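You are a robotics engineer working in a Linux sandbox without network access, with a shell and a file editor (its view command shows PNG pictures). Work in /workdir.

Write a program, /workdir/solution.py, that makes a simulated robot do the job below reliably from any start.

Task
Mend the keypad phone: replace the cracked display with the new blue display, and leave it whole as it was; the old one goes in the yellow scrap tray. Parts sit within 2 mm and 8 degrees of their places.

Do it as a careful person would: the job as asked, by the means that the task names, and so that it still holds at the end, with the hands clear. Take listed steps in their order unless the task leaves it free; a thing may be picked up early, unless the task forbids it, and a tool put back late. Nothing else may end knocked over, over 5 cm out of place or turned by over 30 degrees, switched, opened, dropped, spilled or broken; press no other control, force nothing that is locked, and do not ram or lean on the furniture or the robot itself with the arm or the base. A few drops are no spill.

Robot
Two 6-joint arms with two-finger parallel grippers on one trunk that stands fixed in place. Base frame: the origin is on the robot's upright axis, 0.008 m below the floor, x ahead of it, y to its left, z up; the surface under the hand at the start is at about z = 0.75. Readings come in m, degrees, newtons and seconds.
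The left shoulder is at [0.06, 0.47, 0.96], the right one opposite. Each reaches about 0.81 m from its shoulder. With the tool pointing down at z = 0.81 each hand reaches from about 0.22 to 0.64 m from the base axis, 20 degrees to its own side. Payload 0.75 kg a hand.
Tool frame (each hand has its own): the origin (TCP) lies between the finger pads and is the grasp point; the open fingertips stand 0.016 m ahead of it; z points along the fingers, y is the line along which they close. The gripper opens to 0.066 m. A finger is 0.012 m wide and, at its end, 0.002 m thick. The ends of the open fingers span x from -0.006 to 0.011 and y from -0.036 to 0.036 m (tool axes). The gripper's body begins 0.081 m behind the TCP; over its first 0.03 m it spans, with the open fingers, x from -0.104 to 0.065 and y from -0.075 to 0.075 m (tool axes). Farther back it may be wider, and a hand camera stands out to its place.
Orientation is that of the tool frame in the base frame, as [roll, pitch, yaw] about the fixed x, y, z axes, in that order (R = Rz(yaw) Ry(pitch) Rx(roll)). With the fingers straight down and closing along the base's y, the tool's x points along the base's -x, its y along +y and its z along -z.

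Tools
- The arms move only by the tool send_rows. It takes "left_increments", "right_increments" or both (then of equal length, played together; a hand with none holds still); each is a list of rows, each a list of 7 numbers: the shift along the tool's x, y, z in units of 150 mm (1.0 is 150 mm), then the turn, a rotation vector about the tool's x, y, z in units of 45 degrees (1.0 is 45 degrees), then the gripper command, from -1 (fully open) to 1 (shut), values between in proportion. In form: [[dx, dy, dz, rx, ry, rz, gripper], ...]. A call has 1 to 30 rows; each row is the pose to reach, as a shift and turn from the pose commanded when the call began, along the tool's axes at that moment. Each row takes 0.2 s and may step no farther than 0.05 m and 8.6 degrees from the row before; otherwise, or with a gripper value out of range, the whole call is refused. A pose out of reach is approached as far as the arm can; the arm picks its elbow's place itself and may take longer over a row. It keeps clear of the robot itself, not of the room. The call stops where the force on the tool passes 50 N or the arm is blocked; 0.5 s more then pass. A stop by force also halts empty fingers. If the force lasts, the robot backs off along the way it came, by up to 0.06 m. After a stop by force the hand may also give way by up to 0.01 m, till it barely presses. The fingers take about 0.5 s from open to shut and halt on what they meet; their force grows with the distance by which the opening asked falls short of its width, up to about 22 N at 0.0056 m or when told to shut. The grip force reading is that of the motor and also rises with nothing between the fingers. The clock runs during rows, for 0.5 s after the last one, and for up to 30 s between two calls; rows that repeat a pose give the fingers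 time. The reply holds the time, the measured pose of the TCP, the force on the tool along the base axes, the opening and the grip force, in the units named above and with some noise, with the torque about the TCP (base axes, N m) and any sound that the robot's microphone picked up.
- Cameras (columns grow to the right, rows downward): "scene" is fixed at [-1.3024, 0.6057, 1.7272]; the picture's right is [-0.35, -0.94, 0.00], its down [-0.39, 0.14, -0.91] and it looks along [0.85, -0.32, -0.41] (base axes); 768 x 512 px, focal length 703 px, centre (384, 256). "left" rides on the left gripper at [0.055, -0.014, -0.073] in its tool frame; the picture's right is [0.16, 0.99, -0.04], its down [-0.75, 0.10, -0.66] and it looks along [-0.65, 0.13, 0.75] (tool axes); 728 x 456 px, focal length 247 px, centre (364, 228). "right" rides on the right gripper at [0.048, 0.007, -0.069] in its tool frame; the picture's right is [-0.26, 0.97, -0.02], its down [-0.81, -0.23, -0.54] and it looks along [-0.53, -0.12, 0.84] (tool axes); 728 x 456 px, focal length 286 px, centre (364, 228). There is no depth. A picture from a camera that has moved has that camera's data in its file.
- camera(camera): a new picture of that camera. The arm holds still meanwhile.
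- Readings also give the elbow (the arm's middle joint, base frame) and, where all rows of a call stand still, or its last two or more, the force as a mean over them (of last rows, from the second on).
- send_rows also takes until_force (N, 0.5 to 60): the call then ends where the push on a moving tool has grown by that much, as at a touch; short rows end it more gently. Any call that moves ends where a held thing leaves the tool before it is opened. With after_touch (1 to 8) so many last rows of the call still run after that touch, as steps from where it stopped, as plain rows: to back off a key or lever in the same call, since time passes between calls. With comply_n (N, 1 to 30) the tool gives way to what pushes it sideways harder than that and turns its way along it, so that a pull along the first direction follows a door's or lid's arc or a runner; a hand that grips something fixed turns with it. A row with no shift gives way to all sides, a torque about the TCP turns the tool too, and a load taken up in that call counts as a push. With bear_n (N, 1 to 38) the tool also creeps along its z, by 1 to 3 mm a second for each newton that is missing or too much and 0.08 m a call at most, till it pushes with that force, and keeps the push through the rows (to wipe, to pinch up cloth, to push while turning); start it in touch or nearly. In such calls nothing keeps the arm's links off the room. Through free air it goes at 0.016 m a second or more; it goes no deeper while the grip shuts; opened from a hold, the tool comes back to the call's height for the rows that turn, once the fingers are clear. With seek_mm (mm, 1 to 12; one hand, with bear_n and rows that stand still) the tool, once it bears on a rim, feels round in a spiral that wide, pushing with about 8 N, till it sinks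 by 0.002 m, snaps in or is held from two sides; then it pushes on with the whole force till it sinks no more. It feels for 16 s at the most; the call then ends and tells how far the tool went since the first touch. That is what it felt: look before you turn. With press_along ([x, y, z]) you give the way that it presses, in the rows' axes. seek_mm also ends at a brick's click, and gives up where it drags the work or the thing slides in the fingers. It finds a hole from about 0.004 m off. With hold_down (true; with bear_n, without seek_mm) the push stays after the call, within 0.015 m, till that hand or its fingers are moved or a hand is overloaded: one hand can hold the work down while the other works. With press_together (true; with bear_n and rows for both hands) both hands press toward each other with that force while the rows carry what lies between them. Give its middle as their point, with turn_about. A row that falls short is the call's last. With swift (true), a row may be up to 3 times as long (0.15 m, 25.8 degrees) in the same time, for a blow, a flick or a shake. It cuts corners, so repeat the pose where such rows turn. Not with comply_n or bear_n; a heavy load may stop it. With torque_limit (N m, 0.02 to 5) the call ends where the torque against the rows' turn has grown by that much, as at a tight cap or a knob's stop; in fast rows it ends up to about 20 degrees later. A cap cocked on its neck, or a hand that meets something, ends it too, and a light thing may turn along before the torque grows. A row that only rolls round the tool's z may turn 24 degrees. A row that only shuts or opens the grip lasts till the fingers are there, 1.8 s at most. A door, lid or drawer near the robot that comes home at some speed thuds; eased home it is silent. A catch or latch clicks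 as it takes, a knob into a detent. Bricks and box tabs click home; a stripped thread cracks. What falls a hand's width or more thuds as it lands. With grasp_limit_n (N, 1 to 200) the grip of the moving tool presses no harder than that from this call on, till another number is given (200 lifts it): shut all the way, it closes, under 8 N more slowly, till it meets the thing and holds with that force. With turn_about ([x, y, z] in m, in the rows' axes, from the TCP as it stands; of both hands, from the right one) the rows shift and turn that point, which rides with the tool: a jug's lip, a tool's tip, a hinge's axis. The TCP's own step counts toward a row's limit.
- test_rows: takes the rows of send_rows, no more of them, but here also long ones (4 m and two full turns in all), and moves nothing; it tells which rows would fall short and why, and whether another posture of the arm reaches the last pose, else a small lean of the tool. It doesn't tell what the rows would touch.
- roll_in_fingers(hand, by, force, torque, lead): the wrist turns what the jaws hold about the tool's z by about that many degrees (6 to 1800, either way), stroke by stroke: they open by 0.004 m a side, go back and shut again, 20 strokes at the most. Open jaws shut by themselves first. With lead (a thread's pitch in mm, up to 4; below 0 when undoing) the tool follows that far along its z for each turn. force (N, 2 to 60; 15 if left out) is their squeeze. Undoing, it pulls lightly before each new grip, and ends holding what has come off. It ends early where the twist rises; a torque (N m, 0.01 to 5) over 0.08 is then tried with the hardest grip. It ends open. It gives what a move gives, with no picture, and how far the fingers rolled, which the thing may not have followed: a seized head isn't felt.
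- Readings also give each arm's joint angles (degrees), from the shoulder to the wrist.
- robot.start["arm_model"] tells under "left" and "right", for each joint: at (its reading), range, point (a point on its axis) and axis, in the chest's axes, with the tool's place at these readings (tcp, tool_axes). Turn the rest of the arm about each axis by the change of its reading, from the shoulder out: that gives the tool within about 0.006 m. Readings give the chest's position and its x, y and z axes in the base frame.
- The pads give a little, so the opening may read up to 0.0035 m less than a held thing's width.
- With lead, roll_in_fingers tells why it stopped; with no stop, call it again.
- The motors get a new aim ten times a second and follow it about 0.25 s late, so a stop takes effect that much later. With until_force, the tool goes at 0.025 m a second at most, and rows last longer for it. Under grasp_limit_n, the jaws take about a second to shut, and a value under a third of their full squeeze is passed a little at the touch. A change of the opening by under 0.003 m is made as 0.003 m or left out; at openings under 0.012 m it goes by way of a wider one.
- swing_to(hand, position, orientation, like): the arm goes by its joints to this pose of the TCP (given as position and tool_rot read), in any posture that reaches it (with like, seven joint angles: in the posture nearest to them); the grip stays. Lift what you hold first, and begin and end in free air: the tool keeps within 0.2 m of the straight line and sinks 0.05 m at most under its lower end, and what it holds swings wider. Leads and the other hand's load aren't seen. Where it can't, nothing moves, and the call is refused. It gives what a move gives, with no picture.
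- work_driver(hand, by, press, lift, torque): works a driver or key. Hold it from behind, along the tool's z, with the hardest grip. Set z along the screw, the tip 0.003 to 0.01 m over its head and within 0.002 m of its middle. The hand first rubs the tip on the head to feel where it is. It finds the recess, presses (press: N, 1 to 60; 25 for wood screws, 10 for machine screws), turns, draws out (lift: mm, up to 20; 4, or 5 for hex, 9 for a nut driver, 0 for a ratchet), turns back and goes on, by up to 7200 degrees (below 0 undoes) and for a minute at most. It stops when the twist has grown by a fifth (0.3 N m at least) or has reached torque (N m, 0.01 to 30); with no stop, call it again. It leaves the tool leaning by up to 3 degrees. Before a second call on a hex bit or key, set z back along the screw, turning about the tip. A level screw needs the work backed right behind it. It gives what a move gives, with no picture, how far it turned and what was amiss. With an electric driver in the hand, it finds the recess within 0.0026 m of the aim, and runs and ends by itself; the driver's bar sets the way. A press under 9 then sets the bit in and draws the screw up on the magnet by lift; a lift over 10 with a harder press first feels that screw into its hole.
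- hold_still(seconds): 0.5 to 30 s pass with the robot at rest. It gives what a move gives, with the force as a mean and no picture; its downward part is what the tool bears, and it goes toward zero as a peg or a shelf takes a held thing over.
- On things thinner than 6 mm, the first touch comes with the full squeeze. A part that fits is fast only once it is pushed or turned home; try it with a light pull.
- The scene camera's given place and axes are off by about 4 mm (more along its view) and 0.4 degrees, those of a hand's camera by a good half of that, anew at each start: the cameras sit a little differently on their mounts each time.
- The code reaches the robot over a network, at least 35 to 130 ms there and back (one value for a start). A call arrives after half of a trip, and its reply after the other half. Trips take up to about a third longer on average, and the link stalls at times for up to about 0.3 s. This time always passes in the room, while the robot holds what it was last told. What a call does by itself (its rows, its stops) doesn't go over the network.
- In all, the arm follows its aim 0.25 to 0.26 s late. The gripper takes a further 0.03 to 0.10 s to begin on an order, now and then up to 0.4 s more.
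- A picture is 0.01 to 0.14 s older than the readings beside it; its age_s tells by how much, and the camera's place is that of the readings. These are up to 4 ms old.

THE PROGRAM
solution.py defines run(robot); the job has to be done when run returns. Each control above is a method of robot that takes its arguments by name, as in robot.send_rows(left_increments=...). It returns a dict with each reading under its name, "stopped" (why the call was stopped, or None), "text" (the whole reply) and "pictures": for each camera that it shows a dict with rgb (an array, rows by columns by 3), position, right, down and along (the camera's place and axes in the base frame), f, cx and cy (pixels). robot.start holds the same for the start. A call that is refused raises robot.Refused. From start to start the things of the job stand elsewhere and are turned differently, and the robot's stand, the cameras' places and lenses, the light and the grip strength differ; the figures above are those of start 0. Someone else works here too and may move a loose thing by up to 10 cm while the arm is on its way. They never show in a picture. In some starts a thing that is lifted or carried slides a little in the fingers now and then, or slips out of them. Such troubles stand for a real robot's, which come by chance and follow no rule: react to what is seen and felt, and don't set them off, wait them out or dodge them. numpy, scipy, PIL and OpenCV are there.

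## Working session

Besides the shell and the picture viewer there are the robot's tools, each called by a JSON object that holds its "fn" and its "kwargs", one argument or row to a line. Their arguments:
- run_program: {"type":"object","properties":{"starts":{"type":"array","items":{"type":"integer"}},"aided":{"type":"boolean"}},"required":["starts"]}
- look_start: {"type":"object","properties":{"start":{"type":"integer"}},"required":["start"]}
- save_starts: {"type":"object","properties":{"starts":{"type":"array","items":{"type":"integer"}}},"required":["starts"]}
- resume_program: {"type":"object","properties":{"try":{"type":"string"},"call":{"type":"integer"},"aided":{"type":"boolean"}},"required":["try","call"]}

Start 0 reads:
time_s: 0.0
left_position: [0.2744, 0.0894, 1.0716]
left_tool_rot: [179.2, -0.5, 179.8]
left_contact_force: [0.8, -0.2, 0.9]
left_torque: [0.0, -0.02, -0.01]
left_grip_width: 0.0659
left_finger_force: 0.1
left_joint angles: [60.6, 16.7, 0.0, 65.4, 0.1, 98.9, 60.3]
left_elbow: [0.1299, 0.3451, 1.2299]
right_position: [0.358, -0.2142, 1.0507]
right_tool_rot: [-179.3, -0.7, -179.8]
right_contact_force: [0.2, -0.1, 1.0]
right_torque: [0.01, -0.02, 0.01]
right_grip_width: 0.0659
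right_finger_force: 0.1
right_joint angles: [40.6, 7.0, 0.0, 82.9, 0.0, 91.0, 40.4]
right_elbow: [0.1328, -0.4068, 1.2497]
chest position: [-0.0001, 0.0002, 0.9601]
chest axes: [[1.0, 0.0004, 0.0], [-0.0004, 1.0, 0.0], [0.0, 0.0, 1.0]]
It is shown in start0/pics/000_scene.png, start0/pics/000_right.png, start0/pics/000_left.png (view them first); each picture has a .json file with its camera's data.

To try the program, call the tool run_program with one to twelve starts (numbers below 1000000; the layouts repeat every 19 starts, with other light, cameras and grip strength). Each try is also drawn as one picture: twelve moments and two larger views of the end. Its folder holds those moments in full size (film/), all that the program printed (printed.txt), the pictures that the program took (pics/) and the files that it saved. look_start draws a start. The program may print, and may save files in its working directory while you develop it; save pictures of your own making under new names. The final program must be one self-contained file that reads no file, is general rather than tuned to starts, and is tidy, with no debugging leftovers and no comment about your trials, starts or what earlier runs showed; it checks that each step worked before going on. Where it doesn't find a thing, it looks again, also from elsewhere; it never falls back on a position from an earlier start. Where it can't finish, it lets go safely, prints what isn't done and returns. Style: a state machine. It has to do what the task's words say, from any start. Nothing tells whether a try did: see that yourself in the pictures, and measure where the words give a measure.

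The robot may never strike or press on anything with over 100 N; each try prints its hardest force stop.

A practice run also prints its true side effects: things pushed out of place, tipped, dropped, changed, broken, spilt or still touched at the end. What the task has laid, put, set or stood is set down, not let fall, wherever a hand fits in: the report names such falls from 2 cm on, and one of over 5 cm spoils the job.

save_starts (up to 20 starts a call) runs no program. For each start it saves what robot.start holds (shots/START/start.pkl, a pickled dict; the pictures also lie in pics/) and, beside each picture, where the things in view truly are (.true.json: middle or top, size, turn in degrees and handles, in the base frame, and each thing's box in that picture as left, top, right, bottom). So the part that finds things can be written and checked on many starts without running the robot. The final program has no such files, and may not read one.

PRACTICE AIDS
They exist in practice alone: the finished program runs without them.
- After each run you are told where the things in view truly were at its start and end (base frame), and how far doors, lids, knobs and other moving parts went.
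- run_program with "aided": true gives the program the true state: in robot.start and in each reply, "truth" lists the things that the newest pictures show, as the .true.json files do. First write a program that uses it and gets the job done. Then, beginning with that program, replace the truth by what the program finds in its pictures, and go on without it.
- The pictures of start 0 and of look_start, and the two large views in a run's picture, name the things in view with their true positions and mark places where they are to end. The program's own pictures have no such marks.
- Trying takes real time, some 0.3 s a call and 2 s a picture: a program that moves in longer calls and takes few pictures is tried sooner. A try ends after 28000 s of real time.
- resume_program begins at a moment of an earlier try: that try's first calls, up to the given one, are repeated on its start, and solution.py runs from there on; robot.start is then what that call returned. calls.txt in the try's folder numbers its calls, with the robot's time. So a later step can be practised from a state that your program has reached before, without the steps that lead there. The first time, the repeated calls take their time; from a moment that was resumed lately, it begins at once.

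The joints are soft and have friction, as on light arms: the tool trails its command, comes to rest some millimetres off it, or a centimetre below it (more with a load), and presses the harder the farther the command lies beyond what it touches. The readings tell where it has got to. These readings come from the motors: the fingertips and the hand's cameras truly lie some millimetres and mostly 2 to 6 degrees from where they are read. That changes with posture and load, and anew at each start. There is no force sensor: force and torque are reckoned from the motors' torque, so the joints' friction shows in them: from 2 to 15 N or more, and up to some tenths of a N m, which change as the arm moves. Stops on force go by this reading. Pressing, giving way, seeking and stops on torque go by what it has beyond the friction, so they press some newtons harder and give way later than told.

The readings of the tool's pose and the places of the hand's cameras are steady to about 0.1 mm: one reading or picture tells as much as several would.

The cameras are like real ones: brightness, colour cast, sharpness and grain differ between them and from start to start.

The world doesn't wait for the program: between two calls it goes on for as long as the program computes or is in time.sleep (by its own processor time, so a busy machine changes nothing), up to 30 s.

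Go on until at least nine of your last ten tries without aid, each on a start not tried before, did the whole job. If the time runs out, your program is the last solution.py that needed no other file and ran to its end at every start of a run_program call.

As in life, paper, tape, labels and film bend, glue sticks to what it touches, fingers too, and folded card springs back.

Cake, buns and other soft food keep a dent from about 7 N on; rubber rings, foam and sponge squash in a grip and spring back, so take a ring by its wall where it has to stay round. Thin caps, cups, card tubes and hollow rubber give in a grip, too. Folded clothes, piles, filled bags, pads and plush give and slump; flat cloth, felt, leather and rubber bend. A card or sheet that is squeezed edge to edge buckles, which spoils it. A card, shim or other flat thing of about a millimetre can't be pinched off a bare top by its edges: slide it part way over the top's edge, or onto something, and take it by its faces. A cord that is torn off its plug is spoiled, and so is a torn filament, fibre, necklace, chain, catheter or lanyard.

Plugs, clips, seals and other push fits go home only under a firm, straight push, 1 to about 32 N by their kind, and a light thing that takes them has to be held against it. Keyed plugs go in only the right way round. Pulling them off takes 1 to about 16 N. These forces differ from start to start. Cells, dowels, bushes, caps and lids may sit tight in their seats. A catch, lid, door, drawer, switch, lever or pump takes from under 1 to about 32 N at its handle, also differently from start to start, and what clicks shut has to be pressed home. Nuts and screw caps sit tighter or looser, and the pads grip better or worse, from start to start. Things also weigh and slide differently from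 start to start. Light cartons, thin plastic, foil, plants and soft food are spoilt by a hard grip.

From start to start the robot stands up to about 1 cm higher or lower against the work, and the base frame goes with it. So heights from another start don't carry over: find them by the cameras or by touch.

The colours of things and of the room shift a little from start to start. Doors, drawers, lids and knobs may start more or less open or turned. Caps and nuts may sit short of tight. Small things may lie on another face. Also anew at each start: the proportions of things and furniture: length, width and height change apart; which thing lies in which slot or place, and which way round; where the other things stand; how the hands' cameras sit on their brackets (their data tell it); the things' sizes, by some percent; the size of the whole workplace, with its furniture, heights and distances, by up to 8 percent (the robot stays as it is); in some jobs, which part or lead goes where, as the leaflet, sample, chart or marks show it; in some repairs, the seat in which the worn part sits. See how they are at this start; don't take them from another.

```bash
cd /workdir; ls -laR . | head -50; cat start0/pics/*.json; nproc; python3 -c "import cv2, numpy, scipy; print(cv2.__version__, numpy.__version__, scipy.__version__)"
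```

```text
.:
total 16
drwxr-xr-x  4 agent agent 4096 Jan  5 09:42 .
drwxr-xr-x 22 root  root  4096 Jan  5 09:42 ..
drwxr-xr-x  2 agent agent 4096 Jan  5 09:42 pics
drwxr-xr-x  3 agent agent 4096 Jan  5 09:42 start0

./pics:
total 8
drwxr-xr-x 2 agent agent 4096 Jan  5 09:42 .
drwxr-xr-x 4 agent agent 4096 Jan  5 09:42 ..

./start0:
total 12
drwxr-xr-x 3 agent agent 4096 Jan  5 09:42 .
drwxr-xr-x 4 agent agent 4096 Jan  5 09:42 ..
drwxr-xr-x 2 agent agent 4096 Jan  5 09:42 pics

./start0/pics:
total 1524
drwxr-xr-x 2 agent agent   4096 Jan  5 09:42 .
drwxr-xr-x 3 agent agent   4096 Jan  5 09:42 ..
-rw-r--r-- 1 agent agent    196 Jan  1  1970 000_left.json
-rw-r--r-- 1 agent agent 509603 Jan  1  1970 000_left.png
-rw-r--r-- 1 agent agent    197 Jan  1  1970 000_right.json
-rw-r--r-- 1 agent agent 392152 Jan  1  1970 000_right.png
-rw-r--r-- 1 agent agent    198 Jan  1  1970 000_scene.json
-rw-r--r-- 1 agent agent 631327 Jan  1  1970 000_scene.png
{"position": [0.2203, 0.0739, 1.147], "right": [-0.155, 0.9865, 0.0533], "down": [0.7505, 0.0826, 0.6558], "along": [0.6425, 0.1416, -0.7531], "f": 247.2, "cx": 364.0, "cy": 228.0, "age_s": 0.037}{"position": [0.3112, -0.2065, 1.1199], "right": [0.2588, 0.9659, 0.0091], "down": [0.813, -0.2228, 0.538], "along": [0.5217, -0.1319, -0.8429], "f": 286.0, "cx": 364.0, "cy": 228.0, "age_s": 0.05}{"position": [-1.3024, 0.6057, 1.7272], "right": [-0.3475, -0.9377, 0.0], "down": [-0.3873, 0.1435, -0.9107], "along": [0.854, -0.3165, -0.413], "f": 703.4, "cx": 384.0, "cy": 256.0, "age_s": 0.039}2
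4.12.0 2.3.5 1.16.1
```

View /workdir/start0/pics/000_scene.png

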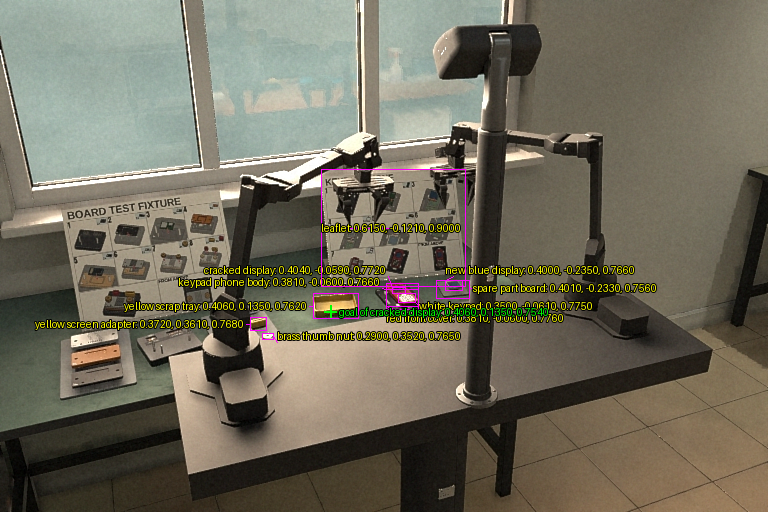

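View /workdir/start0/pics/000_right.png

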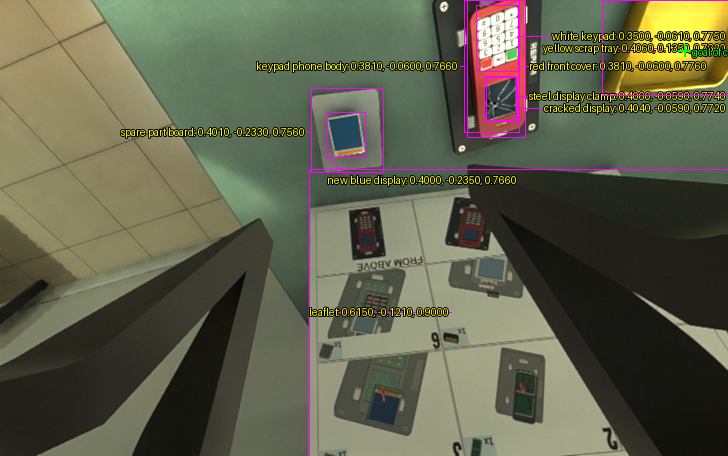

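View /workdir/start0/pics/000_left.png

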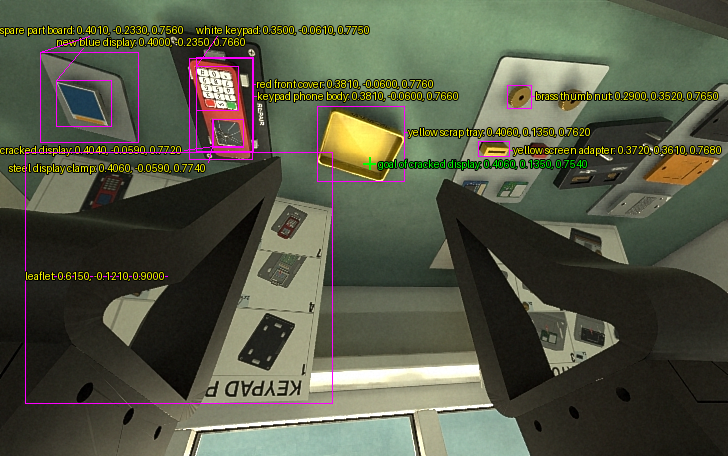

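{"fn": "save_starts", "kwargs": {
  "starts": [0,1,2,3,4,5,6,7,8,9,10,11,12,13,14,15,16,17,18]
}}

```text
shots/0: start.pkl, pics/000_scene.true.json, pics/000_right.true.json, pics/000_left.true.json
shots/1: start.pkl, pics/000_scene.true.json, pics/000_right.true.json, pics/000_left.true.json
shots/2: start.pkl, pics/000_scene.true.json, pics/000_right.true.json, pics/000_left.true.json
shots/3: start.pkl, pics/000_scene.true.json, pics/000_right.true.json, pics/000_left.true.json
shots/4: start.pkl, pics/000_scene.true.json, pics/000_right.true.json, pics/000_left.true.json
shots/5: start.pkl, pics/000_scene.true.json, pics/000_right.true.json, pics/000_left.true.json
shots/6: start.pkl, pics/000_scene.true.json, pics/000_right.true.json, pics/000_left.true.json
shots/7: start.pkl, pics/000_scene.true.json, pics/000_right.true.json, pics/000_left.true.json
shots/8: start.pkl, pics/000_scene.true.json, pics/000_right.true.json, pics/000_left.true.json
shots/9: start.pkl, pics/000_scene.true.json, pics/000_right.true.json, pics/000_left.true.json
shots/10: start.pkl, pics/000_scene.true.json, pics/000_right.true.json, pics/000_left.true.json
shots/11: start.pkl, pics/000_scene.true.json, pics/000_right.true.json, pics/000_left.true.json
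shots/12: start.pkl, pics/000_scene.true.json, pics/000_right.true.json, pics/000_left.true.json
shots/13: start.pkl, pics/000_scene.true.json, pics/000_right.true.json, pics/000_left.true.json
shots/14: start.pkl, pics/000_scene.true.json, pics/000_right.true.json, pics/000_left.true.json
shots/15: start.pkl, pics/000_scene.true.json, pics/000_right.true.json, pics/000_left.true.json
shots/16: start.pkl, pics/000_scene.true.json, pics/000_right.true.json, pics/000_left.true.json
shots/17: start.pkl, pics/000_scene.true.json, pics/000_right.true.json, pics/000_left.true.json
shots/18: start.pkl, pics/000_scene.true.json, pics/000_right.true.json, pics/000_left.true.json
```

```bash
cd /workdir; ls shots shots/0 shots/0/pics; cat shots/0/pics/000_left.true.json; echo; cat shots/0/pics/000_scene.true.json; python3 -c "
import pickle
d=pickle.load(open('shots/0/start.pkl','rb'))
for k,v in d.items():
    if k=='pictures':
        for c,p in v.items(): print(c,{a:(b if a!='rgb' else b.shape) for a,b in p.items()})
    else: print(k,':',v)
"
```

```text
shots:
0
1
10
11
12
13
14
15
16
17
18
2
3
4
5
6
7
8
9

shots/0:
pics
start.pkl

shots/0/pics:
000_left.json
000_left.png
000_left.true.json
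000_right.json
000_right.png
000_right.true.json
000_scene.json
000_scene.png
000_scene.true.json
{"time_s": 0.0, "things": [{"name": "new blue display", "centre": [0.4, -0.235, 0.766], "size": [0.038, 0.046, 0.006], "yaw": 83.0, "tilt": 0, "foot_top_z": [0.763, 0.769], "box": [56, 80, 111, 126]}, {"name": "white keypad", "centre": [0.35, -0.061, 0.775], "size": [0.042, 0.054, 0.011], "yaw": -88.0, "tilt": 0, "foot_top_z": [0.769, 0.78], "box": [196, 66, 238, 110]}, {"name": "keypad phone body", "centre": [0.381, -0.06, 0.766], "size": [0.052, 0.126, 0.01], "yaw": -88.0, "tilt": 0, "foot_top_z": [0.761, 0.771], "box": [196, 57, 253, 151]}, {"name": "steel display clamp", "centre": [0.406, -0.059, 0.774], "size": [0.044, 0.065, 0.006], "yaw": -88.0, "tilt": 0, "foot_top_z": [0.771, 0.777], "box": [212, 119, 243, 147]}, {"name": "red front cover", "centre": [0.381, -0.06, 0.776], "size": [0.052, 0.126, 0.01], "yaw": -88.0, "tilt": 0, "foot_top_z": [0.771, 0.781], "box": [189, 58, 252, 159]}, {"name": "cracked display", "centre": [0.404, -0.059, 0.772], "size": [0.038, 0.046, 0.006], "yaw": -88.0, "tilt": 0, "foot_top_z": [0.769, 0.775], "box": [213, 119, 243, 146]}, {"name": "scrap", "top": [0.406, 0.135, 0.754], "size": [0.114, 0.084], "yaw": -101.0}, {"name": "spare part board", "centre": [0.401, -0.233, 0.756], "size": [0.079, 0.094, 0.013], "yaw": -100.0, "tilt": 0, "foot_top_z": [0.749, 0.763], "box": [40, 52, 138, 142]}, {"name": "leaflet", "centre": [0.615, -0.121, 0.9], "size": [0.427, 0.198, 0.301], "yaw": -98.0, "tilt": 0, "foot_top_z": [0.75, 1.05], "box": [25, 152, 332, 403]}, {"name": "yellow scrap tray", "centre": [0.406, 0.135, 0.762], "size": [0.12, 0.09, 0.025], "yaw": -101.0, "tilt": 0, "foot_top_z": [0.75, 0.774], "box": [317, 106, 404, 181]}, {"name": "brass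 thumb nut", "centre": [0.29, 0.352, 0.765], "size": [0.028, 0.028, 0.019], "yaw": -84.0, "tilt": 0, "foot_top_z": [0.756, 0.775], "box": [507, 85, 531, 108]}, {"name": "yellow screen adapter", "centre": [0.372, 0.361, 0.768], "size": [0.039, 0.015, 0.024], "yaw": -84.0, "tilt": 0, "foot_top_z": [0.756, 0.779], "box": [478, 141, 509, 156]}]}
{"time_s": 0.0, "things": [{"name": "new blue display", "centre": [0.4, -0.235, 0.766], "size": [0.038, 0.046, 0.006], "yaw": 83.0, "tilt": 0, "foot_top_z": [0.763, 0.769], "box": [445, 280, 462, 290]}, {"name": "white keypad", "centre": [0.35, -0.061, 0.775], "size": [0.042, 0.054, 0.011], "yaw": -88.0, "tilt": 0, "foot_top_z": [0.769, 0.78], "box": [398, 293, 415, 302]}, {"name": "keypad phone body", "centre": [0.381, -0.06, 0.766], "size": [0.052, 0.126, 0.01], "yaw": -88.0, "tilt": 0, "foot_top_z": [0.761, 0.771], "box": [386, 289, 418, 309]}, {"name": "steel display clamp", "centre": [0.406, -0.059, 0.774], "size": [0.044, 0.065, 0.006], "yaw": -88.0, "tilt": 0, "foot_top_z": [0.771, 0.777]}, {"name": "red front cover", "centre": [0.381, -0.06, 0.776], "size": [0.052, 0.126, 0.01], "yaw": -88.0, "tilt": 0, "foot_top_z": [0.771, 0.781], "box": [386, 283, 418, 306]}, {"name": "cracked display", "centre": [0.404, -0.059, 0.772], "size": [0.038, 0.046, 0.006], "yaw": -88.0, "tilt": 0, "foot_top_z": [0.769, 0.775], "box": [392, 287, 405, 293]}, {"name": "scrap", "top": [0.406, 0.135, 0.754], "size": [0.114, 0.084], "yaw": -101.0}, {"name": "spare part board", "centre": [0.401, -0.233, 0.756], "size": [0.079, 0.094, 0.013], "yaw": -100.0, "tilt": 0, "foot_top_z": [0.749, 0.763], "box": [436, 280, 469, 298]}, {"name": "leaflet", "centre": [0.615, -0.121, 0.9], "size": [0.427, 0.198, 0.301], "yaw": -98.0, "tilt": 0, "foot_top_z": [0.75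, 1.05], "box": [321, 169, 465, 286]}, {"name": "yellow scrap tray", "centre": [0.406, 0.135, 0.762], "size": [0.12, 0.09, 0.025], "yaw": -101.0, "tilt": 0, "foot_top_z": [0.75, 0.774], "box": [313, 293, 358, 318]}, {"name": "brass thumb nut", "centre": [0.29, 0.352, 0.765], "size": [0.028, 0.028, 0.019], "yaw": -84.0, "tilt": 0, "foot_top_z": [0.756, 0.775], "box": [262, 333, 273, 339]}, {"name": "yellow screen adapter", "centre": [0.372, 0.361, 0.768], "size": [0.039, 0.015, 0.024], "yaw": -84.0, "tilt": 0, "foot_top_z": [0.756, 0.779], "box": [250, 317, 266, 330]}]}stopped : None
text : time_s: 0.0
left_position: [0.2744, 0.0894, 1.0716]
left_tool_rot: [179.2, -0.5, 179.8]
left_contact_force: [0.8, -0.2, 0.9]
left_torque: [0.0, -0.02, -0.01]
left_grip_width: 0.0659
left_finger_force: 0.1
left_joint angles: [60.6, 16.7, 0.0, 65.4, 0.1, 98.9, 60.3]
left_elbow: [0.1299, 0.3451, 1.2299]
right_position: [0.358, -0.2142, 1.0507]
right_tool_rot: [-179.3, -0.7, -179.8]
right_contact_force: [0.2, -0.1, 1.0]
right_torque: [0.01, -0.02, 0.01]
right_grip_width: 0.0659
right_finger_force: 0.1
right_joint angles: [40.6, 7.0, 0.0, 82.9, 0.0, 91.0, 40.4]
right_elbow: [0.1328, -0.4068, 1.2497]
chest position: [-0.0001, 0.0002, 0.9601]
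chest axes: [[1.0, 0.0004, 0.0], [-0.0004, 1.0, 0.0], [0.0, 0.0, 1.0]]
time_s : 0.0
left_position : [0.2744, 0.0894, 1.0716]
left_tool_rot : [179.2, -0.5, 179.8]
left_contact_force : [0.8, -0.2, 0.9]
left_torque : [0.0, -0.02, -0.01]
left_grip_width : 0.0659
left_finger_force : 0.1
left_joint angles : [60.6, 16.7, 0.0, 65.4, 0.1, 98.9, 60.3]
left_elbow : [0.1299, 0.3451, 1.2299]
right_position : [0.358, -0.2142, 1.0507]
right_tool_rot : [-179.3, -0.7, -179.8]
right_contact_force : [0.2, -0.1, 1.0]
right_torque : [0.01, -0.02, 0.01]
right_grip_width : 0.0659
right_finger_force : 0.1
right_joint angles : [40.6, 7.0, 0.0, 82.9, 0.0, 91.0, 40.4]
right_elbow : [0.1328, -0.4068, 1.2497]
chest position : [-0.0001, 0.0002, 0.9601]
chest axes : [[1.0, 0.0004, 0.0], [-0.0004, 1.0, 0.0], [0.0, 0.0, 1.0]]
scene {'position': array([-1.3024,  0.6057,  1.7272]), 'right': array([-0.3475, -0.9377,  0.    ]), 'down': array([-0.3873,  0.1435, -0.9107]), 'along': array([ 0.854 , -0.3165, -0.413 ]), 'f': 703.4, 'cx': 384.0, 'cy': 256.0, 'age_s': 0.039, 'rgb': (512, 768, 3)}
right {'position': array([ 0.3112, -0.2065,  1.1199]), 'right': array([0.2588, 0.9659, 0.0091]), 'down': array([ 0.813 , -0.2228,  0.538 ]), 'along': array([ 0.5217, -0.1319, -0.8429]), 'f': 286.0, 'cx': 364.0, 'cy': 228.0, 'age_s': 0.05, 'rgb': (456, 728, 3)}
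left {'position': array([0.2203, 0.0739, 1.147 ]), 'right': array([-0.155 ,  0.9865,  0.0533]), 'down': array([0.7505, 0.0826, 0.6558]), 'along': array([ 0.6425,  0.1416, -0.7531]), 'f': 247.2, 'cx': 364.0, 'cy': 228.0, 'age_s': 0.037, 'rgb': (456, 728, 3)}
arm_model : {'left': {'at': [60.61, 16.7, 0.0, 65.42, 0.05, 98.86, 60.34], 'range': [[-175.0, 175.0], [-104.0, 70.0], [0.0, 0.0], [2.0, 178.0], [-175.0, 175.0], [-105.0, 126.0], [-175.0, 175.0]], 'point': [[0.06, 0.47, -0.0481], [0.06, 0.47, 0.0], [0.06, 0.47, 0.0], [0.1303, 0.3452, 0.2702], [0.2276, 0.1726, 0.2976], [0.2762, 0.0863, 0.3113], [0.2752, 0.0878, 0.2066]], 'axis': [[0.0, 0.0, -1.0], [0.8713, 0.4908, 0.0], [0.0, 0.0, 0.0], [0.8713, 0.4908, 0.0], [-0.4862, 0.8631, -0.137], [0.8713, 0.4907, -0.0009], [0.0092, -0.0145, 0.9999]], 'slides': [False, False, False, False, False, False, False], 'tcp': [0.2744, 0.0892, 0.1116], 'tool_axes': [[-1.0, 0.004, 0.0085], [0.0041, 0.9999, 0.0145], [-0.0084, 0.0145, -0.9999]]}, 'right': {'at': [40.63, 7.05, 0.0, 82.93, -0.02, 91.02, 40.43], 'range': [[-175.0, 175.0], [-104.0, 70.0], [0.0, 0.0], [2.0, 178.0], [-175.0, 175.0], [-105.0, 126.0], [-175.0, 175.0]], 'point': [[0.06, -0.47, -0.048], [0.06, -0.47, 0.0], [0.06, -0.47, 0.0], [0.1328, -0.4075, 0.2904], [0.2846, -0.2773, 0.2905], [0.3604, -0.2122, 0.2905], [0.3591, -0.2134, 0.1858]], 'axis': [[0.0, 0.0, 1.0], [-0.6512, 0.7589, 0.0], [0.0, 0.0, 0.0], [-0.6512, 0.7589, 0.0], [0.7589, 0.6512, 0.0003], [-0.6512, 0.7589, -0.0003], [-0.013, -0.0116, -0.9998]], 'slides': [False, False, False, False, False, False, False], 'tcp': [0.3579, -0.2145, 0.0908], 'tool_axes': [[-0.9999, -0.0027, 0.0123], [-0.0029, 0.9999, -0.0115], [-0.0122, -0.0116, -0.9999]]}}
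```

```bash
cd /workdir; python3 -c "
import json,pickle
for s in range(19):
    T={}
    for c in ['scene','left','right']:
        for t in json.load(open(f'shots/{s}/pics/000_{c}.true.json'))['things']: T[t['name']]=t
    d=pickle.load(open(f'shots/{s}/start.pkl','rb'))
    print('==',s,d['left_position'],d['left_tool_rot'],d['right_position'],d['right_tool_rot'],[d['pictures'][c]['f'] for c in ['left','right','scene']], d['pictures']['scene']['position'])
    for n,t in T.items():
        if n in ['new blue display','keypad phone body','spare part board','yellow scrap tray','leaflet']:
            print('   ',n,t.get('centre',t.get('top')),t['size'],t['yaw'],t.get('tilt'),t.get('foot_top_z'))
    print('    others',[(n,t.get('centre')) for n,t in T.items() if n not in ['new blue display','keypad phone body','spare part board','yellow scrap tray','leaflet','white keypad','steel display clamp','red front cover','cracked display','scrap']])
"
```

```text
== 0 [0.2744, 0.0894, 1.0716] [179.2, -0.5, 179.8] [0.358, -0.2142, 1.0507] [-179.3, -0.7, -179.8] [247.2, 286.0, 703.4] [-1.3024  0.6057  1.7272]
    new blue display [0.4, -0.235, 0.766] [0.038, 0.046, 0.006] 83.0 0 [0.763, 0.769]
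    keypad phone body [0.381, -0.06, 0.766] [0.052, 0.126, 0.01] -88.0 0 [0.761, 0.771]
    spare part board [0.401, -0.233, 0.756] [0.079, 0.094, 0.013] -100.0 0 [0.749, 0.763]
    leaflet [0.615, -0.121, 0.9] [0.427, 0.198, 0.301] -98.0 0 [0.75, 1.05]
    yellow scrap tray [0.406, 0.135, 0.762] [0.12, 0.09, 0.025] -101.0 0 [0.75, 0.774]
    others [('brass thumb nut', [0.29, 0.352, 0.765]), ('yellow screen adapter', [0.372, 0.361, 0.768])]
== 1 [0.445, 0.2918, 1.0105] [179.6, -0.8, 179.9] [0.3368, -0.1017, 0.9838] [-179.2, -0.6, -179.8] [306.6, 276.3, 703.4] [-0.7841  0.6457  2.0256]
    new blue display [0.503, -0.13, 0.761] [0.038, 0.046, 0.005] -80.0 0 [0.758, 0.763]
    keypad phone body [0.475, 0.073, 0.758] [0.052, 0.126, 0.009] -89.0 0 [0.754, 0.763]
    yellow scrap tray [0.494, 0.24, 0.756] [0.115, 0.086, 0.024] -91.0 0 [0.744, 0.768]
    spare part board [0.504, -0.132, 0.751] [0.077, 0.099, 0.014] -88.0 0 [0.744, 0.758]
    others [('blue processor board', [0.486, 0.413, 0.76]), ('yellow screen adapter', [0.442, 0.483, 0.762]), ('green radio board', [0.551, 0.454, 0.76]), ('fixture parts board', [0.475, 0.504, 0.751]), ('red power adapter', [0.507, 0.524, 0.762]), ('brass thumb nut', [0.465, 0.59, 0.759])]
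== 2 [0.3847, 0.1591, 0.9235] [179.4, -0.6, 179.8] [0.4484, -0.2855, 0.9954] [-179.5, -0.9, -179.8] [262.1, 276.4, 703.4] [-1.0024  0.4941  1.9142]
    new blue display [0.382, -0.184, 0.69] [0.035, 0.042, 0.005] 92.0 0 [0.687, 0.693]
    keypad phone body [0.385, -0.028, 0.689] [0.047, 0.115, 0.009] -97.0 0 [0.685, 0.693]
    yellow scrap tray [0.423, 0.126, 0.686] [0.11, 0.083, 0.022] -87.0 0 [0.675, 0.697]
    spare part board [0.386, -0.181, 0.681] [0.07, 0.081, 0.012] -92.0 0 [0.675, 0.687]
    leaflet [0.632, -0.02, 0.795] [0.382, 0.193, 0.241] -102.0 0 [0.675, 0.916]
    others [('yellow screen adapter', [0.413, 0.35, 0.691]), ('blue processor board', [0.492, 0.325, 0.689]), ('brass thumb nut', [0.338, 0.374, 0.689]), ('fixture parts board', [0.423, 0.382, 0.681]), ('red power adapter', [0.433, 0.412, 0.691]), ('green radio board', [0.511, 0.387, 0.689])]
== 3 [0.3466, 0.0546, 0.9683] [179.2, -0.6, 179.9] [0.46, -0.3002, 0.9508] [-179.8, -0.9, -179.8] [283.2, 297.0, 703.4] [-1.0577  0.5636  1.7275]
    new blue display [0.397, -0.268, 0.699] [0.034, 0.042, 0.005] -62.0 0 [0.697, 0.702]
    keypad phone body [0.437, -0.087, 0.698] [0.047, 0.114, 0.008] -96.0 0 [0.694, 0.702]
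    spare part board [0.397, -0.265, 0.691] [0.074, 0.088, 0.012] -85.0 0 [0.685, 0.697]
    yellow scrap tray [0.494, 0.075, 0.695] [0.109, 0.082, 0.021] -98.0 0 [0.685, 0.706]
    leaflet [0.687, -0.082, 0.802] [0.37, 0.175, 0.235] -99.0 0 [0.685, 0.919]
    others [('brass thumb nut', [0.393, 0.355, 0.698]), ('yellow screen adapter', [0.446, 0.274, 0.7]), ('blue processor board', [0.518, 0.258, 0.698]), ('fixture parts board', [0.454, 0.308, 0.691]), ('red power adapter', [0.461, 0.34, 0.7]), ('green radio board', [0.532, 0.324, 0.698])]
== 4 [0.4397, 0.3286, 1.0277] [179.6, -0.9, -180.0] [0.3452, -0.071, 1.0314] [-179.2, -0.5, -179.7] [262.2, 285.5, 703.4] [-0.9553  0.5389  2.0274]
    new blue display [0.508, 0.267, 0.766] [0.037, 0.044, 0.006] -78.0 0 [0.763, 0.769]
    keypad phone body [0.471, 0.094, 0.765] [0.05, 0.121, 0.009] -87.0 0 [0.761, 0.77]
    spare part board [0.51, 0.268, 0.757] [0.088, 0.088, 0.013] -60.0 0 [0.75, 0.763]
    yellow scrap tray [0.439, -0.102, 0.762] [0.118, 0.094, 0.024] -63.0 0 [0.75, 0.774]
    others [('yellow screen adapter', [0.454, 0.479, 0.768]), ('brass thumb nut', [0.371, 0.548, 0.766]), ('blue processor board', [0.538, 0.482, 0.766]), ('fixture parts board', [0.453, 0.516, 0.757]), ('red power adapter', [0.452, 0.551, 0.768]), ('green radio board', [0.536, 0.554, 0.766])]
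== 5 [0.2831, 0.0546, 1.0543] [179.1, -0.5, 179.7] [0.452, -0.3654, 1.0444] [-179.7, -0.7, -179.9] [300.0, 275.8, 703.4] [-0.7381  0.4881  2.0852]
    new blue display [0.442, -0.316, 0.77] [0.038, 0.046, 0.006] -106.0 0 [0.767, 0.773]
    keypad phone body [0.419, -0.11, 0.771] [0.052, 0.126, 0.01] -92.0 0 [0.766, 0.775]
    spare part board [0.447, -0.315, 0.761] [0.079, 0.096, 0.013] -111.0 0 [0.754, 0.767]
    leaflet [0.643, -0.206, 0.899] [0.416, 0.194, 0.29] -91.0 0 [0.754, 1.044]
    yellow scrap tray [0.473, 0.061, 0.766] [0.112, 0.093, 0.023] -75.0 0 [0.754, 0.777]
    others [('brass thumb nut', [0.362, 0.357, 0.769]), ('yellow screen adapter', [0.442, 0.278, 0.772]), ('fixture parts board', [0.441, 0.319, 0.761]), ('blue processor board', [0.525, 0.28, 0.769])]
== 6 [0.3962, 0.2833, 0.9157] [179.6, -0.6, 179.9] [0.4074, -0.08, 0.8908] [-179.3, -0.7, -179.9] [263.7, 304.2, 703.4] [-0.7536  0.7124  1.7941]
    new blue display [0.333, -0.042, 0.676] [0.034, 0.041, 0.005] -117.0 0 [0.674, 0.679]
    keypad phone body [0.362, 0.094, 0.674] [0.046, 0.112, 0.008] -88.0 0 [0.67, 0.679]
    leaflet [0.544, -0.025, 0.786] [0.37, 0.18, 0.251] -88.0 0 [0.661, 0.912]
    spare part board [0.339, -0.043, 0.667] [0.07, 0.079, 0.013] -102.0 0 [0.661, 0.674]
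    yellow scrap tray [0.366, 0.276, 0.672] [0.096, 0.08, 0.022] -85.0 0 [0.661, 0.682]
    others [('blue processor board', [0.385, 0.481, 0.675]), ('yellow screen adapter', [0.314, 0.479, 0.676]), ('fixture parts board', [0.312, 0.515, 0.667]), ('green radio board', [0.383, 0.553, 0.675]), ('red power adapter', [0.311, 0.55, 0.676])]
== 7 [0.406, 0.0885, 0.9572] [179.2, -0.8, 179.8] [0.3522, -0.2241, 1.0112] [-179.5, -0.5, -179.8] [254.1, 291.3, 703.4] [-0.9071  0.4462  1.8466]
    new blue display [0.404, -0.278, 0.714] [0.034, 0.041, 0.005] 137.0 0 [0.712, 0.716]
    keypad phone body [0.472, -0.082, 0.713] [0.046, 0.112, 0.008] -89.0 0 [0.708, 0.717]
    yellow scrap tray [0.488, 0.056, 0.71] [0.103, 0.08, 0.021] -100.0 0 [0.699, 0.721]
    spare part board [0.408, -0.282, 0.705] [0.079, 0.093, 0.012] -55.0 0 [0.699, 0.712]
    others [('brass thumb nut', [0.384, 0.331, 0.714]), ('yellow screen adapter', [0.461, 0.257, 0.715]), ('blue processor board', [0.539, 0.259, 0.714]), ('fixture parts board', [0.46, 0.296, 0.706]), ('red power adapter', [0.459, 0.334, 0.715]), ('green radio board', [0.536, 0.336, 0.714])]
== 8 [0.2846, 0.045, 1.0492] [179.2, -0.5, 179.7] [0.4201, -0.2771, 0.9989] [-179.5, -0.7, -179.8] [285.2, 285.4, 703.4] [-1.6314  0.7313  1.8798]
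    new blue display [0.455, -0.248, 0.731] [0.037, 0.045, 0.006] 53.0 0 [0.728, 0.734]
    keypad phone body [0.41, -0.07, 0.732] [0.051, 0.124, 0.01] -93.0 0 [0.727, 0.737]
    spare part board [0.457, -0.246, 0.722] [0.078, 0.088, 0.013] -133.0 0 [0.715, 0.728]
    yellow scrap tray [0.436, 0.105, 0.727] [0.116, 0.086, 0.024] -108.0 0 [0.715, 0.739]
    leaflet [0.735, -0.018, 0.863] [0.403, 0.193, 0.295] -94.0 0 [0.715, 1.01]
    others [('brass thumb nut', [0.347, 0.355, 0.731])]
== 9 [0.3607, 0.2085, 0.9425] [179.4, -0.7, 179.8] [0.338, -0.0971, 0.9134] [-179.1, -0.6, -179.7] [248.8, 299.5, 703.4] [-1.0164  0.6897  1.6201]
    new blue display [0.415, -0.138, 0.719] [0.035, 0.042, 0.005] 141.0 0 [0.717, 0.722]
    keypad phone body [0.427, 0.032, 0.717] [0.048, 0.115, 0.009] -86.0 0 [0.713, 0.721]
    spare part board [0.415, -0.141, 0.71] [0.081, 0.087, 0.013] -43.0 0 [0.703, 0.717]
    yellow scrap tray [0.456, 0.225, 0.714] [0.11, 0.085, 0.021] -66.0 0 [0.703, 0.724]
    leaflet [0.683, 0.137, 0.832] [0.422, 0.179, 0.257] -88.0 0 [0.703, 0.96]
    others [('blue processor board', [0.428, 0.417, 0.718]), ('yellow screen adapter', [0.349, 0.433, 0.72]), ('brass thumb nut', [0.275, 0.447, 0.718]), ('fixture parts board', [0.357, 0.469, 0.71]), ('green radio board', [0.441, 0.487, 0.718]), ('red power adapter', [0.363, 0.502, 0.72])]
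== 10 [0.3734, 0.1869, 1.0234] [179.3, -0.6, 179.9] [0.3452, -0.068, 0.981] [-179.2, -0.5, -179.8] [296.4, 288.2, 703.4] [-1.392   0.6062  1.8956]
    new blue display [0.411, -0.204, 0.747] [0.04, 0.048, 0.006] -132.0 0 [0.744, 0.75]
    keypad phone body [0.415, 0.055, 0.745] [0.054, 0.131, 0.009] -92.0 0 [0.741, 0.75]
    spare part board [0.408, -0.202, 0.737] [0.09, 0.091, 0.014] -117.0 0 [0.73, 0.744]
    yellow scrap tray [0.458, 0.266, 0.743] [0.109, 0.09, 0.025] -83.0 0 [0.73, 0.755]
    leaflet [0.742, 0.151, 0.866] [0.485, 0.205, 0.271] -84.0 0 [0.73, 1.001]
    others [('brass thumb nut', [0.361, 0.479, 0.746]), ('yellow screen adapter', [0.438, 0.506, 0.748])]
== 11 [0.3973, 0.1238, 0.9491] [179.2, -0.7, 179.6] [0.4547, -0.3425, 0.9243] [-179.8, -0.9, -179.9] [284.1, 250.7, 703.4] [-1.0839  0.4849  1.6705]
    new blue display [0.435, -0.274, 0.695] [0.036, 0.043, 0.005] -69.0 0 [0.693, 0.698]
    keypad phone body [0.506, -0.104, 0.694] [0.049, 0.119, 0.008] -89.0 0 [0.69, 0.698]
    spare part board [0.44, -0.274, 0.687] [0.073, 0.079, 0.012] -58.0 0 [0.681, 0.693]
    yellow scrap tray [0.523, 0.074, 0.691] [0.107, 0.081, 0.019] -92.0 0 [0.681, 0.7]
    others [('yellow screen adapter', [0.446, 0.26, 0.697]), ('brass thumb nut', [0.396, 0.347, 0.695]), ('blue processor board', [0.518, 0.242, 0.696]), ('fixture parts board', [0.455, 0.296, 0.687]), ('red power adapter', [0.464, 0.33, 0.697]), ('green radio board', [0.536, 0.312, 0.696])]
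== 12 [0.4126, 0.2325, 0.9588] [179.5, -0.7, 179.9] [0.4049, -0.0925, 0.9066] [-179.2, -0.7, -179.7] [272.5, 297.6, 703.4] [-0.1347  0.5147  2.0043]
    new blue display [0.376, -0.116, 0.68] [0.035, 0.043, 0.006] -65.0 0 [0.677, 0.683]
    keypad phone body [0.379, 0.061, 0.68] [0.048, 0.117, 0.009] -87.0 0 [0.675, 0.684]
    spare part board [0.372, -0.119, 0.671] [0.082, 0.086, 0.012] -91.0 0 [0.665, 0.677]
    yellow scrap tray [0.418, 0.218, 0.676] [0.109, 0.087, 0.022] -68.0 0 [0.665, 0.687]
    leaflet [0.628, 0.138, 0.797] [0.44, 0.197, 0.264] -82.0 0 [0.665, 0.929]
    others [('yellow screen adapter', [0.387, 0.406, 0.682]), ('blue processor board', [0.455, 0.446, 0.679]), ('fixture parts board', [0.367, 0.439, 0.671]), ('brass thumb nut', [0.284, 0.431, 0.68]), ('red power adapter', [0.349, 0.47, 0.682]), ('green radio board', [0.418, 0.51, 0.679])]
== 13 [0.2874, 0.0226, 1.067] [179.0, -0.5, 179.7] [0.3597, -0.267, 1.056] [-179.4, -0.7, -179.9] [288.6, 256.2, 703.4] [-0.8213 -1.6598  2.0278]
    new blue display [0.525, 0.066, 0.751] [0.037, 0.045, 0.006] -162.0 0 [0.748, 0.754]
    keypad phone body [0.496, -0.11, 0.75] [0.05, 0.122, 0.01] -95.0 0 [0.745, 0.755]
    yellow scrap tray [0.457, -0.333, 0.746] [0.115, 0.09, 0.023] 27.0 0 [0.734, 0.757]
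    spare part board [0.524, 0.071, 0.741] [0.082, 0.09, 0.014] 174.0 0 [0.734, 0.748]
    others []
== 14 [0.3517, 0.0036, 0.977] [179.0, -0.6, 179.7] [0.435, -0.3703, 0.994] [-179.7, -0.8, 180.0] [281.7, 249.1, 703.4] [-0.858  0.908  1.547]
    new blue display [0.339, -0.243, 0.732] [0.038, 0.046, 0.006] 96.0 0 [0.729, 0.735]
    keypad phone body [0.369, -0.12, 0.731] [0.052, 0.127, 0.009] -95.0 0 [0.726, 0.736]
    yellow scrap tray [0.405, 0.048, 0.727] [0.109, 0.09, 0.023] -83.0 0 [0.716, 0.739]
    spare part board [0.335, -0.243, 0.722] [0.086, 0.094, 0.013] -92.0 0 [0.716, 0.729]
    leaflet [0.597, -0.133, 0.856] [0.41, 0.19, 0.282] -100.0 0 [0.716, 0.997]
    others [('yellow screen adapter', [0.409, 0.304, 0.733]), ('brass thumb nut', [0.331, 0.311, 0.731]), ('blue processor board', [0.49, 0.298, 0.732]), ('fixture parts board', [0.412, 0.343, 0.723])]
== 15 [0.3456, 0.0681, 1.0254] [179.1, -0.6, 179.7] [0.3511, -0.2869, 1.0506] [-179.5, -0.7, -179.9] [277.4, 246.2, 703.4] [0.0563 0.3098 2.2385]
    new blue display [0.492, 0.034, 0.768] [0.04, 0.049, 0.006] -89.0 0 [0.765, 0.771]
    keypad phone body [0.461, -0.13, 0.767] [0.055, 0.134, 0.009] -95.0 0 [0.762, 0.772]
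    spare part board [0.496, 0.032, 0.759] [0.088, 0.092, 0.014] -69.0 0 [0.752, 0.765]
    yellow scrap tray [0.489, -0.248, 0.763] [0.126, 0.089, 0.022] 179.0 0 [0.752, 0.774]
    others [('brass thumb nut', [0.447, 0.364, 0.768]), ('yellow screen adapter', [0.526, 0.28, 0.77]), ('fixture parts board', [0.528, 0.321, 0.759]), ('blue processor board', [0.613, 0.276, 0.768]), ('red power adapter', [0.53, 0.36, 0.77])]
== 16 [0.3942, 0.3135, 0.9198] [179.8, -0.7, 179.9] [0.3971, -0.1218, 0.9242] [-179.2, -0.8, -179.8] [285.9, 263.5, 703.4] [0.0239 0.5515 1.9791]
    new blue display [0.477, -0.081, 0.674] [0.036, 0.044, 0.005] 42.0 0 [0.671, 0.676]
    keypad phone body [0.435, 0.079, 0.673] [0.049, 0.119, 0.008] -90.0 0 [0.669, 0.677]
    spare part board [0.482, -0.08, 0.666] [0.071, 0.078, 0.011] -122.0 0 [0.66, 0.671]
    yellow scrap tray [0.458, 0.22, 0.67] [0.097, 0.08, 0.021] -97.0 0 [0.66, 0.681]
    others [('brass thumb nut', [0.381, 0.471, 0.675]), ('yellow screen adapter', [0.471, 0.413, 0.677]), ('fixture parts board', [0.464, 0.45, 0.666]), ('red power adapter', [0.457, 0.485, 0.677]), ('blue processor board', [0.551, 0.428, 0.675]), ('green radio board', [0.538, 0.5, 0.675])]
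== 17 [0.358, 0.2136, 1.0382] [179.5, -0.8, 179.8] [0.3498, -0.0397, 0.9891] [-179.1, -0.6, -179.8] [297.4, 288.2, 703.4] [-1.2144  0.596   1.8665]
    new blue display [0.358, -0.055, 0.771] [0.04, 0.048, 0.006] 97.0 0 [0.768, 0.774]
    keypad phone body [0.409, 0.082, 0.771] [0.054, 0.131, 0.01] -87.0 0 [0.766, 0.776]
    spare part board [0.356, -0.05, 0.762] [0.087, 0.095, 0.013] -77.0 0 [0.755, 0.768]
    yellow scrap tray [0.447, 0.261, 0.766] [0.108, 0.088, 0.022] -94.0 0 [0.755, 0.777]
    leaflet [0.678, 0.069, 0.904] [0.42, 0.208, 0.297] -83.0 0 [0.755, 1.052]
    others [('brass thumb nut', [0.3, 0.521, 0.771]), ('yellow screen adapter', [0.417, 0.509, 0.774]), ('fixture parts board', [0.391, 0.542, 0.762]), ('red power adapter', [0.367, 0.573, 0.774])]
== 18 [0.2815, 0.0644, 1.0451] [179.2, -0.4, 179.7] [0.4159, -0.2807, 1.0442] [-179.6, -0.8, -179.8] [243.0, 293.0, 703.4] [-1.4052  0.6601  1.6797]
    new blue display [0.379, -0.256, 0.756] [0.038, 0.046, 0.006] 103.0 0 [0.753, 0.758]
    keypad phone body [0.391, -0.098, 0.756] [0.052, 0.126, 0.009] -96.0 0 [0.751, 0.76]
    spare part board [0.376, -0.256, 0.746] [0.085, 0.097, 0.012] -103.0 0 [0.74, 0.753]
    yellow scrap tray [0.436, 0.096, 0.752] [0.119, 0.093, 0.024] -100.0 0 [0.74, 0.764]
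    leaflet [0.668, -0.09, 0.882] [0.405, 0.207, 0.284] -88.0 0 [0.74, 1.024]
    others [('brass thumb nut', [0.344, 0.331, 0.755]), ('yellow screen adapter', [0.428, 0.333, 0.757])]
```

```bash
cd /workdir; mkdir -p tmp; python3 -c "
from PIL import Image
for k in range(2):
    M=Image.new('RGB',(728*2,456*3))
    for i,s in enumerate(range(1+3*k,4+3*k)):
        M.paste(Image.open(f'shots/{s}/pics/000_left.png').rotate(180),(0,456*i))
        M.paste(Image.open(f'shots/{s}/pics/000_right.png').rotate(180),(728,456*i))
    M.save(f'tmp/m{k}.png')
"
```

```text
(no output)
```

View /workdir/tmp/m0.png

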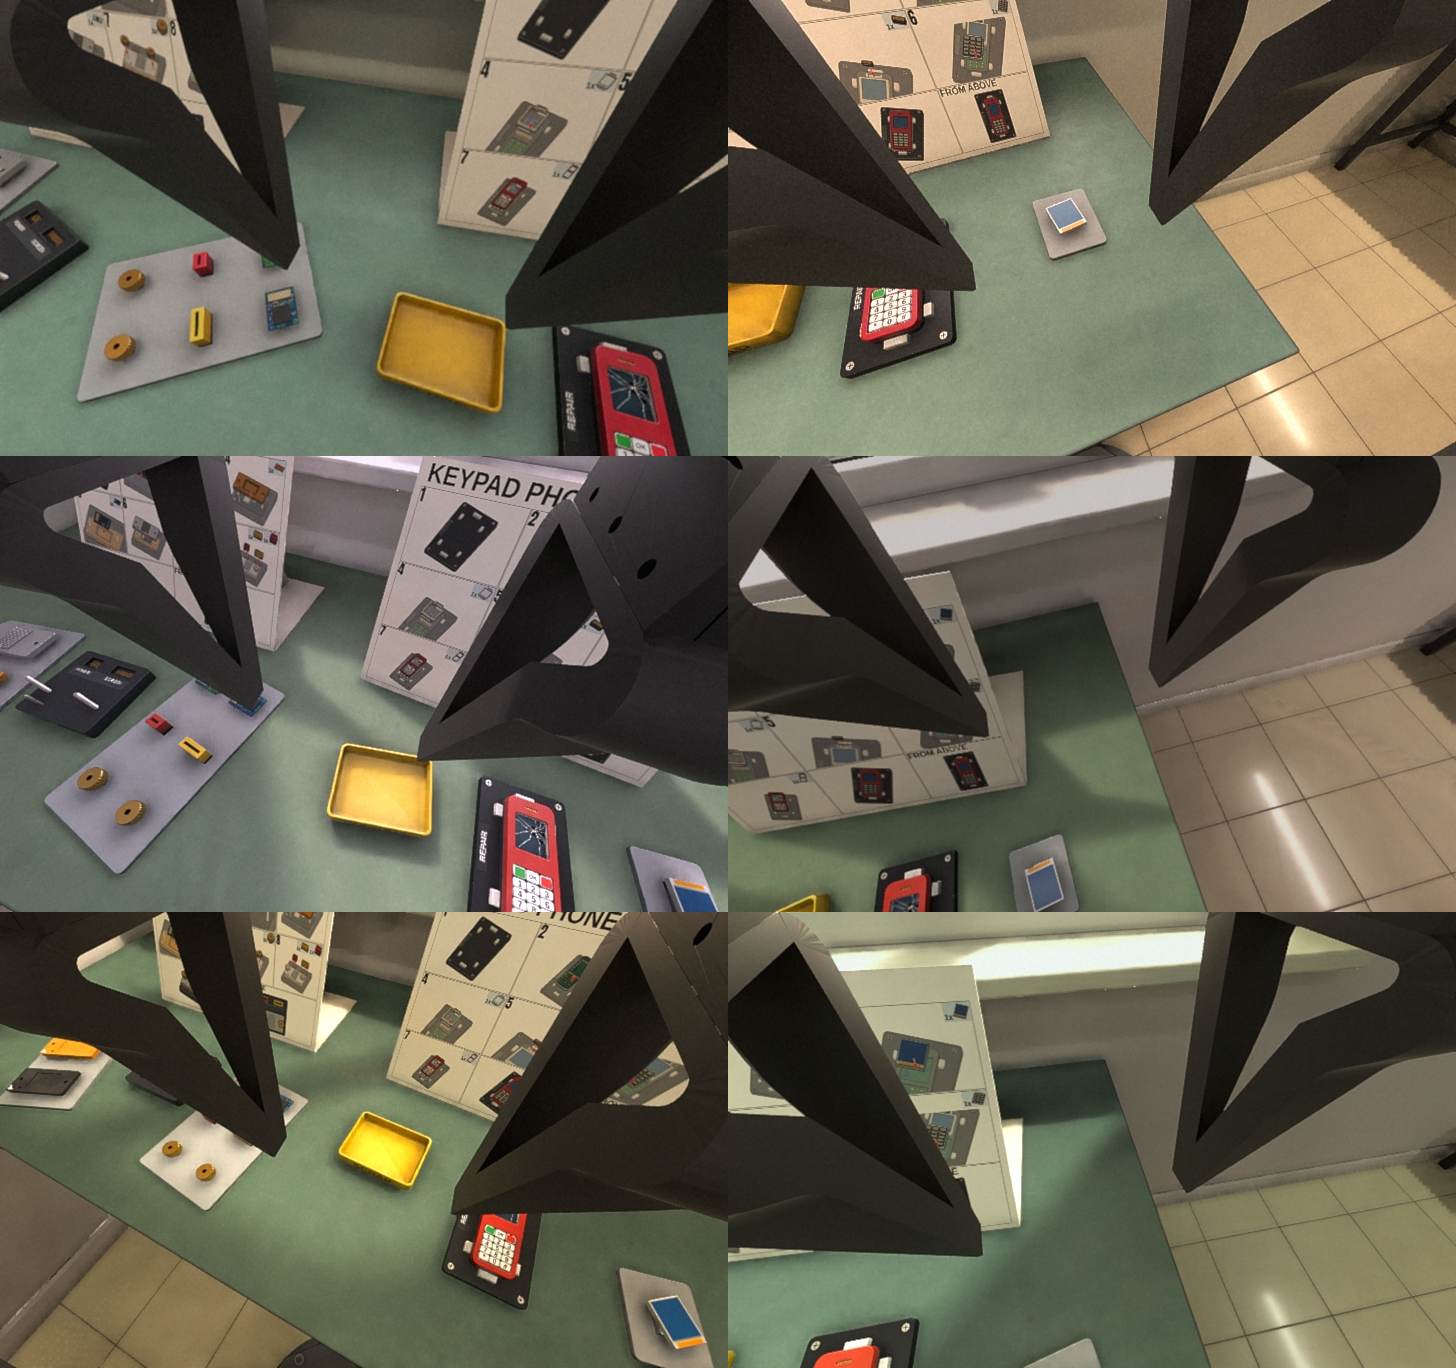

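```bash
cd /workdir; mkdir -p dev; cat > dev/base0.py <<'EOF'
import numpy as np, pickle, json
from scipy.spatial.transform import Rotation as Rot
np.set_printoptions(precision=4, suppress=True, linewidth=200)
DOWN = np.array([[-1.,0,0],[0,1,0],[0,0,-1]])
def rz(d): return Rot.from_euler('z', d, degrees=True).as_matrix()
def ry(d): return Rot.from_euler('y', d, degrees=True).as_matrix()
def rx(d): return Rot.from_euler('x', d, degrees=True).as_matrix()
LOG=[]
class Arm:
    def __init__(s, robot, name):
        s.r=robot; s.n=name; s.take(robot.start); s.cp=s.p.copy(); s.cR=s.R.copy(); s.g=-1.
    def take(s, rep):
        s.rep=rep
        s.p=np.array(rep[s.n+'_position']); s.R=Rot.from_euler('xyz',rep[s.n+'_tool_rot'],degrees=True).as_matrix()
        s.F=np.array(rep[s.n+'_contact_force']); s.w=rep[s.n+'_grip_width']; s.ff=rep[s.n+'_finger_force']
    def rows(s,p,R,g,step,hold):
        d=s.cR.T@(np.array(p)-s.cp); rv=Rot.from_matrix(s.cR.T@R).as_rotvec(degrees=True)
        n=int(max(1,np.ceil(np.linalg.norm(d)/step),np.ceil(np.linalg.norm(rv)/8)))
        n=min(n,30-hold)
        rows=[list(d*k/n/0.15)+list(rv*k/n/45)+[g] for k in range(1,n+1)]
        return rows+[rows[-1]]*hold
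    def move(s,p=None,R=None,g=None,step=0.04,hold=0,quiet=False,**kw):
        if p is None: p=s.cp
        if R is None: R=s.cR
        if g is None: g=s.g
        rows=s.rows(p,R,g,step,hold)
        rep=s.r.send_rows(**{s.n+'_increments':[[float(x) for x in r] for r in rows]},**kw)
        s.take(rep); s.cp=np.array(p,float); s.cR=R; s.g=g
        if not quiet:
            print(s.n,'t',rep['time_s'],'cmd',s.cp,'err mm',(s.p-s.cp)*1000,'rot',Rot.from_matrix(s.R@R.T).as_rotvec(degrees=True).round(1),'F',s.F,'w',s.w,s.ff,rep['stopped'], list(rep.get('pictures',{})))
        return rep
    def snap(s,tag=''):
        rep=s.r.camera(camera=s.n); LOG.append((tag,rep)); return rep
def dump():
    pickle.dump(LOG,open('log.pkl','wb'))
def truth(rep):
    return {t['name']:t for t in rep['truth']}
EOF
cat dev/base0.py > solution.py; cat >> solution.py <<'EOF'
def run(robot):
    print([m for m in dir(robot) if not m.startswith('_')])
    print(robot.start['truth'])
    L=Arm(robot,'left'); A=Arm(robot,'right')
    rep=L.move([0.3,0.3,1.05],DOWN)
    print(rep['text']); print(rep.keys())
    # leaflet
    for p,pitch in [([0.45,-0.02,0.98],-40),([0.45,-0.12,0.98],-40),([0.45,-0.22,0.98],-40),([0.44,-0.02,0.90],-40),([0.44,-0.12,0.90],-40),([0.44,-0.22,0.90],-40)]:
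        A.move(p,ry(pitch)@DOWN); rep=A.snap('leaf')
    print(rep['text']); print(rep.keys())
    A.move([0.39,-0.06,0.88],DOWN); A.snap('ph')
    A.move([0.39,-0.06,0.83],DOWN); A.snap('ph')
    A.move([0.39,-0.06,0.83],rz(80)@DOWN); A.snap('ph')
    A.move([0.39,-0.06,0.83],rz(-80)@DOWN); A.snap('ph')
    A.move([0.40,-0.235,0.82],DOWN); A.snap('ph')
    dump()
EOF
```

```text
(no output)
```

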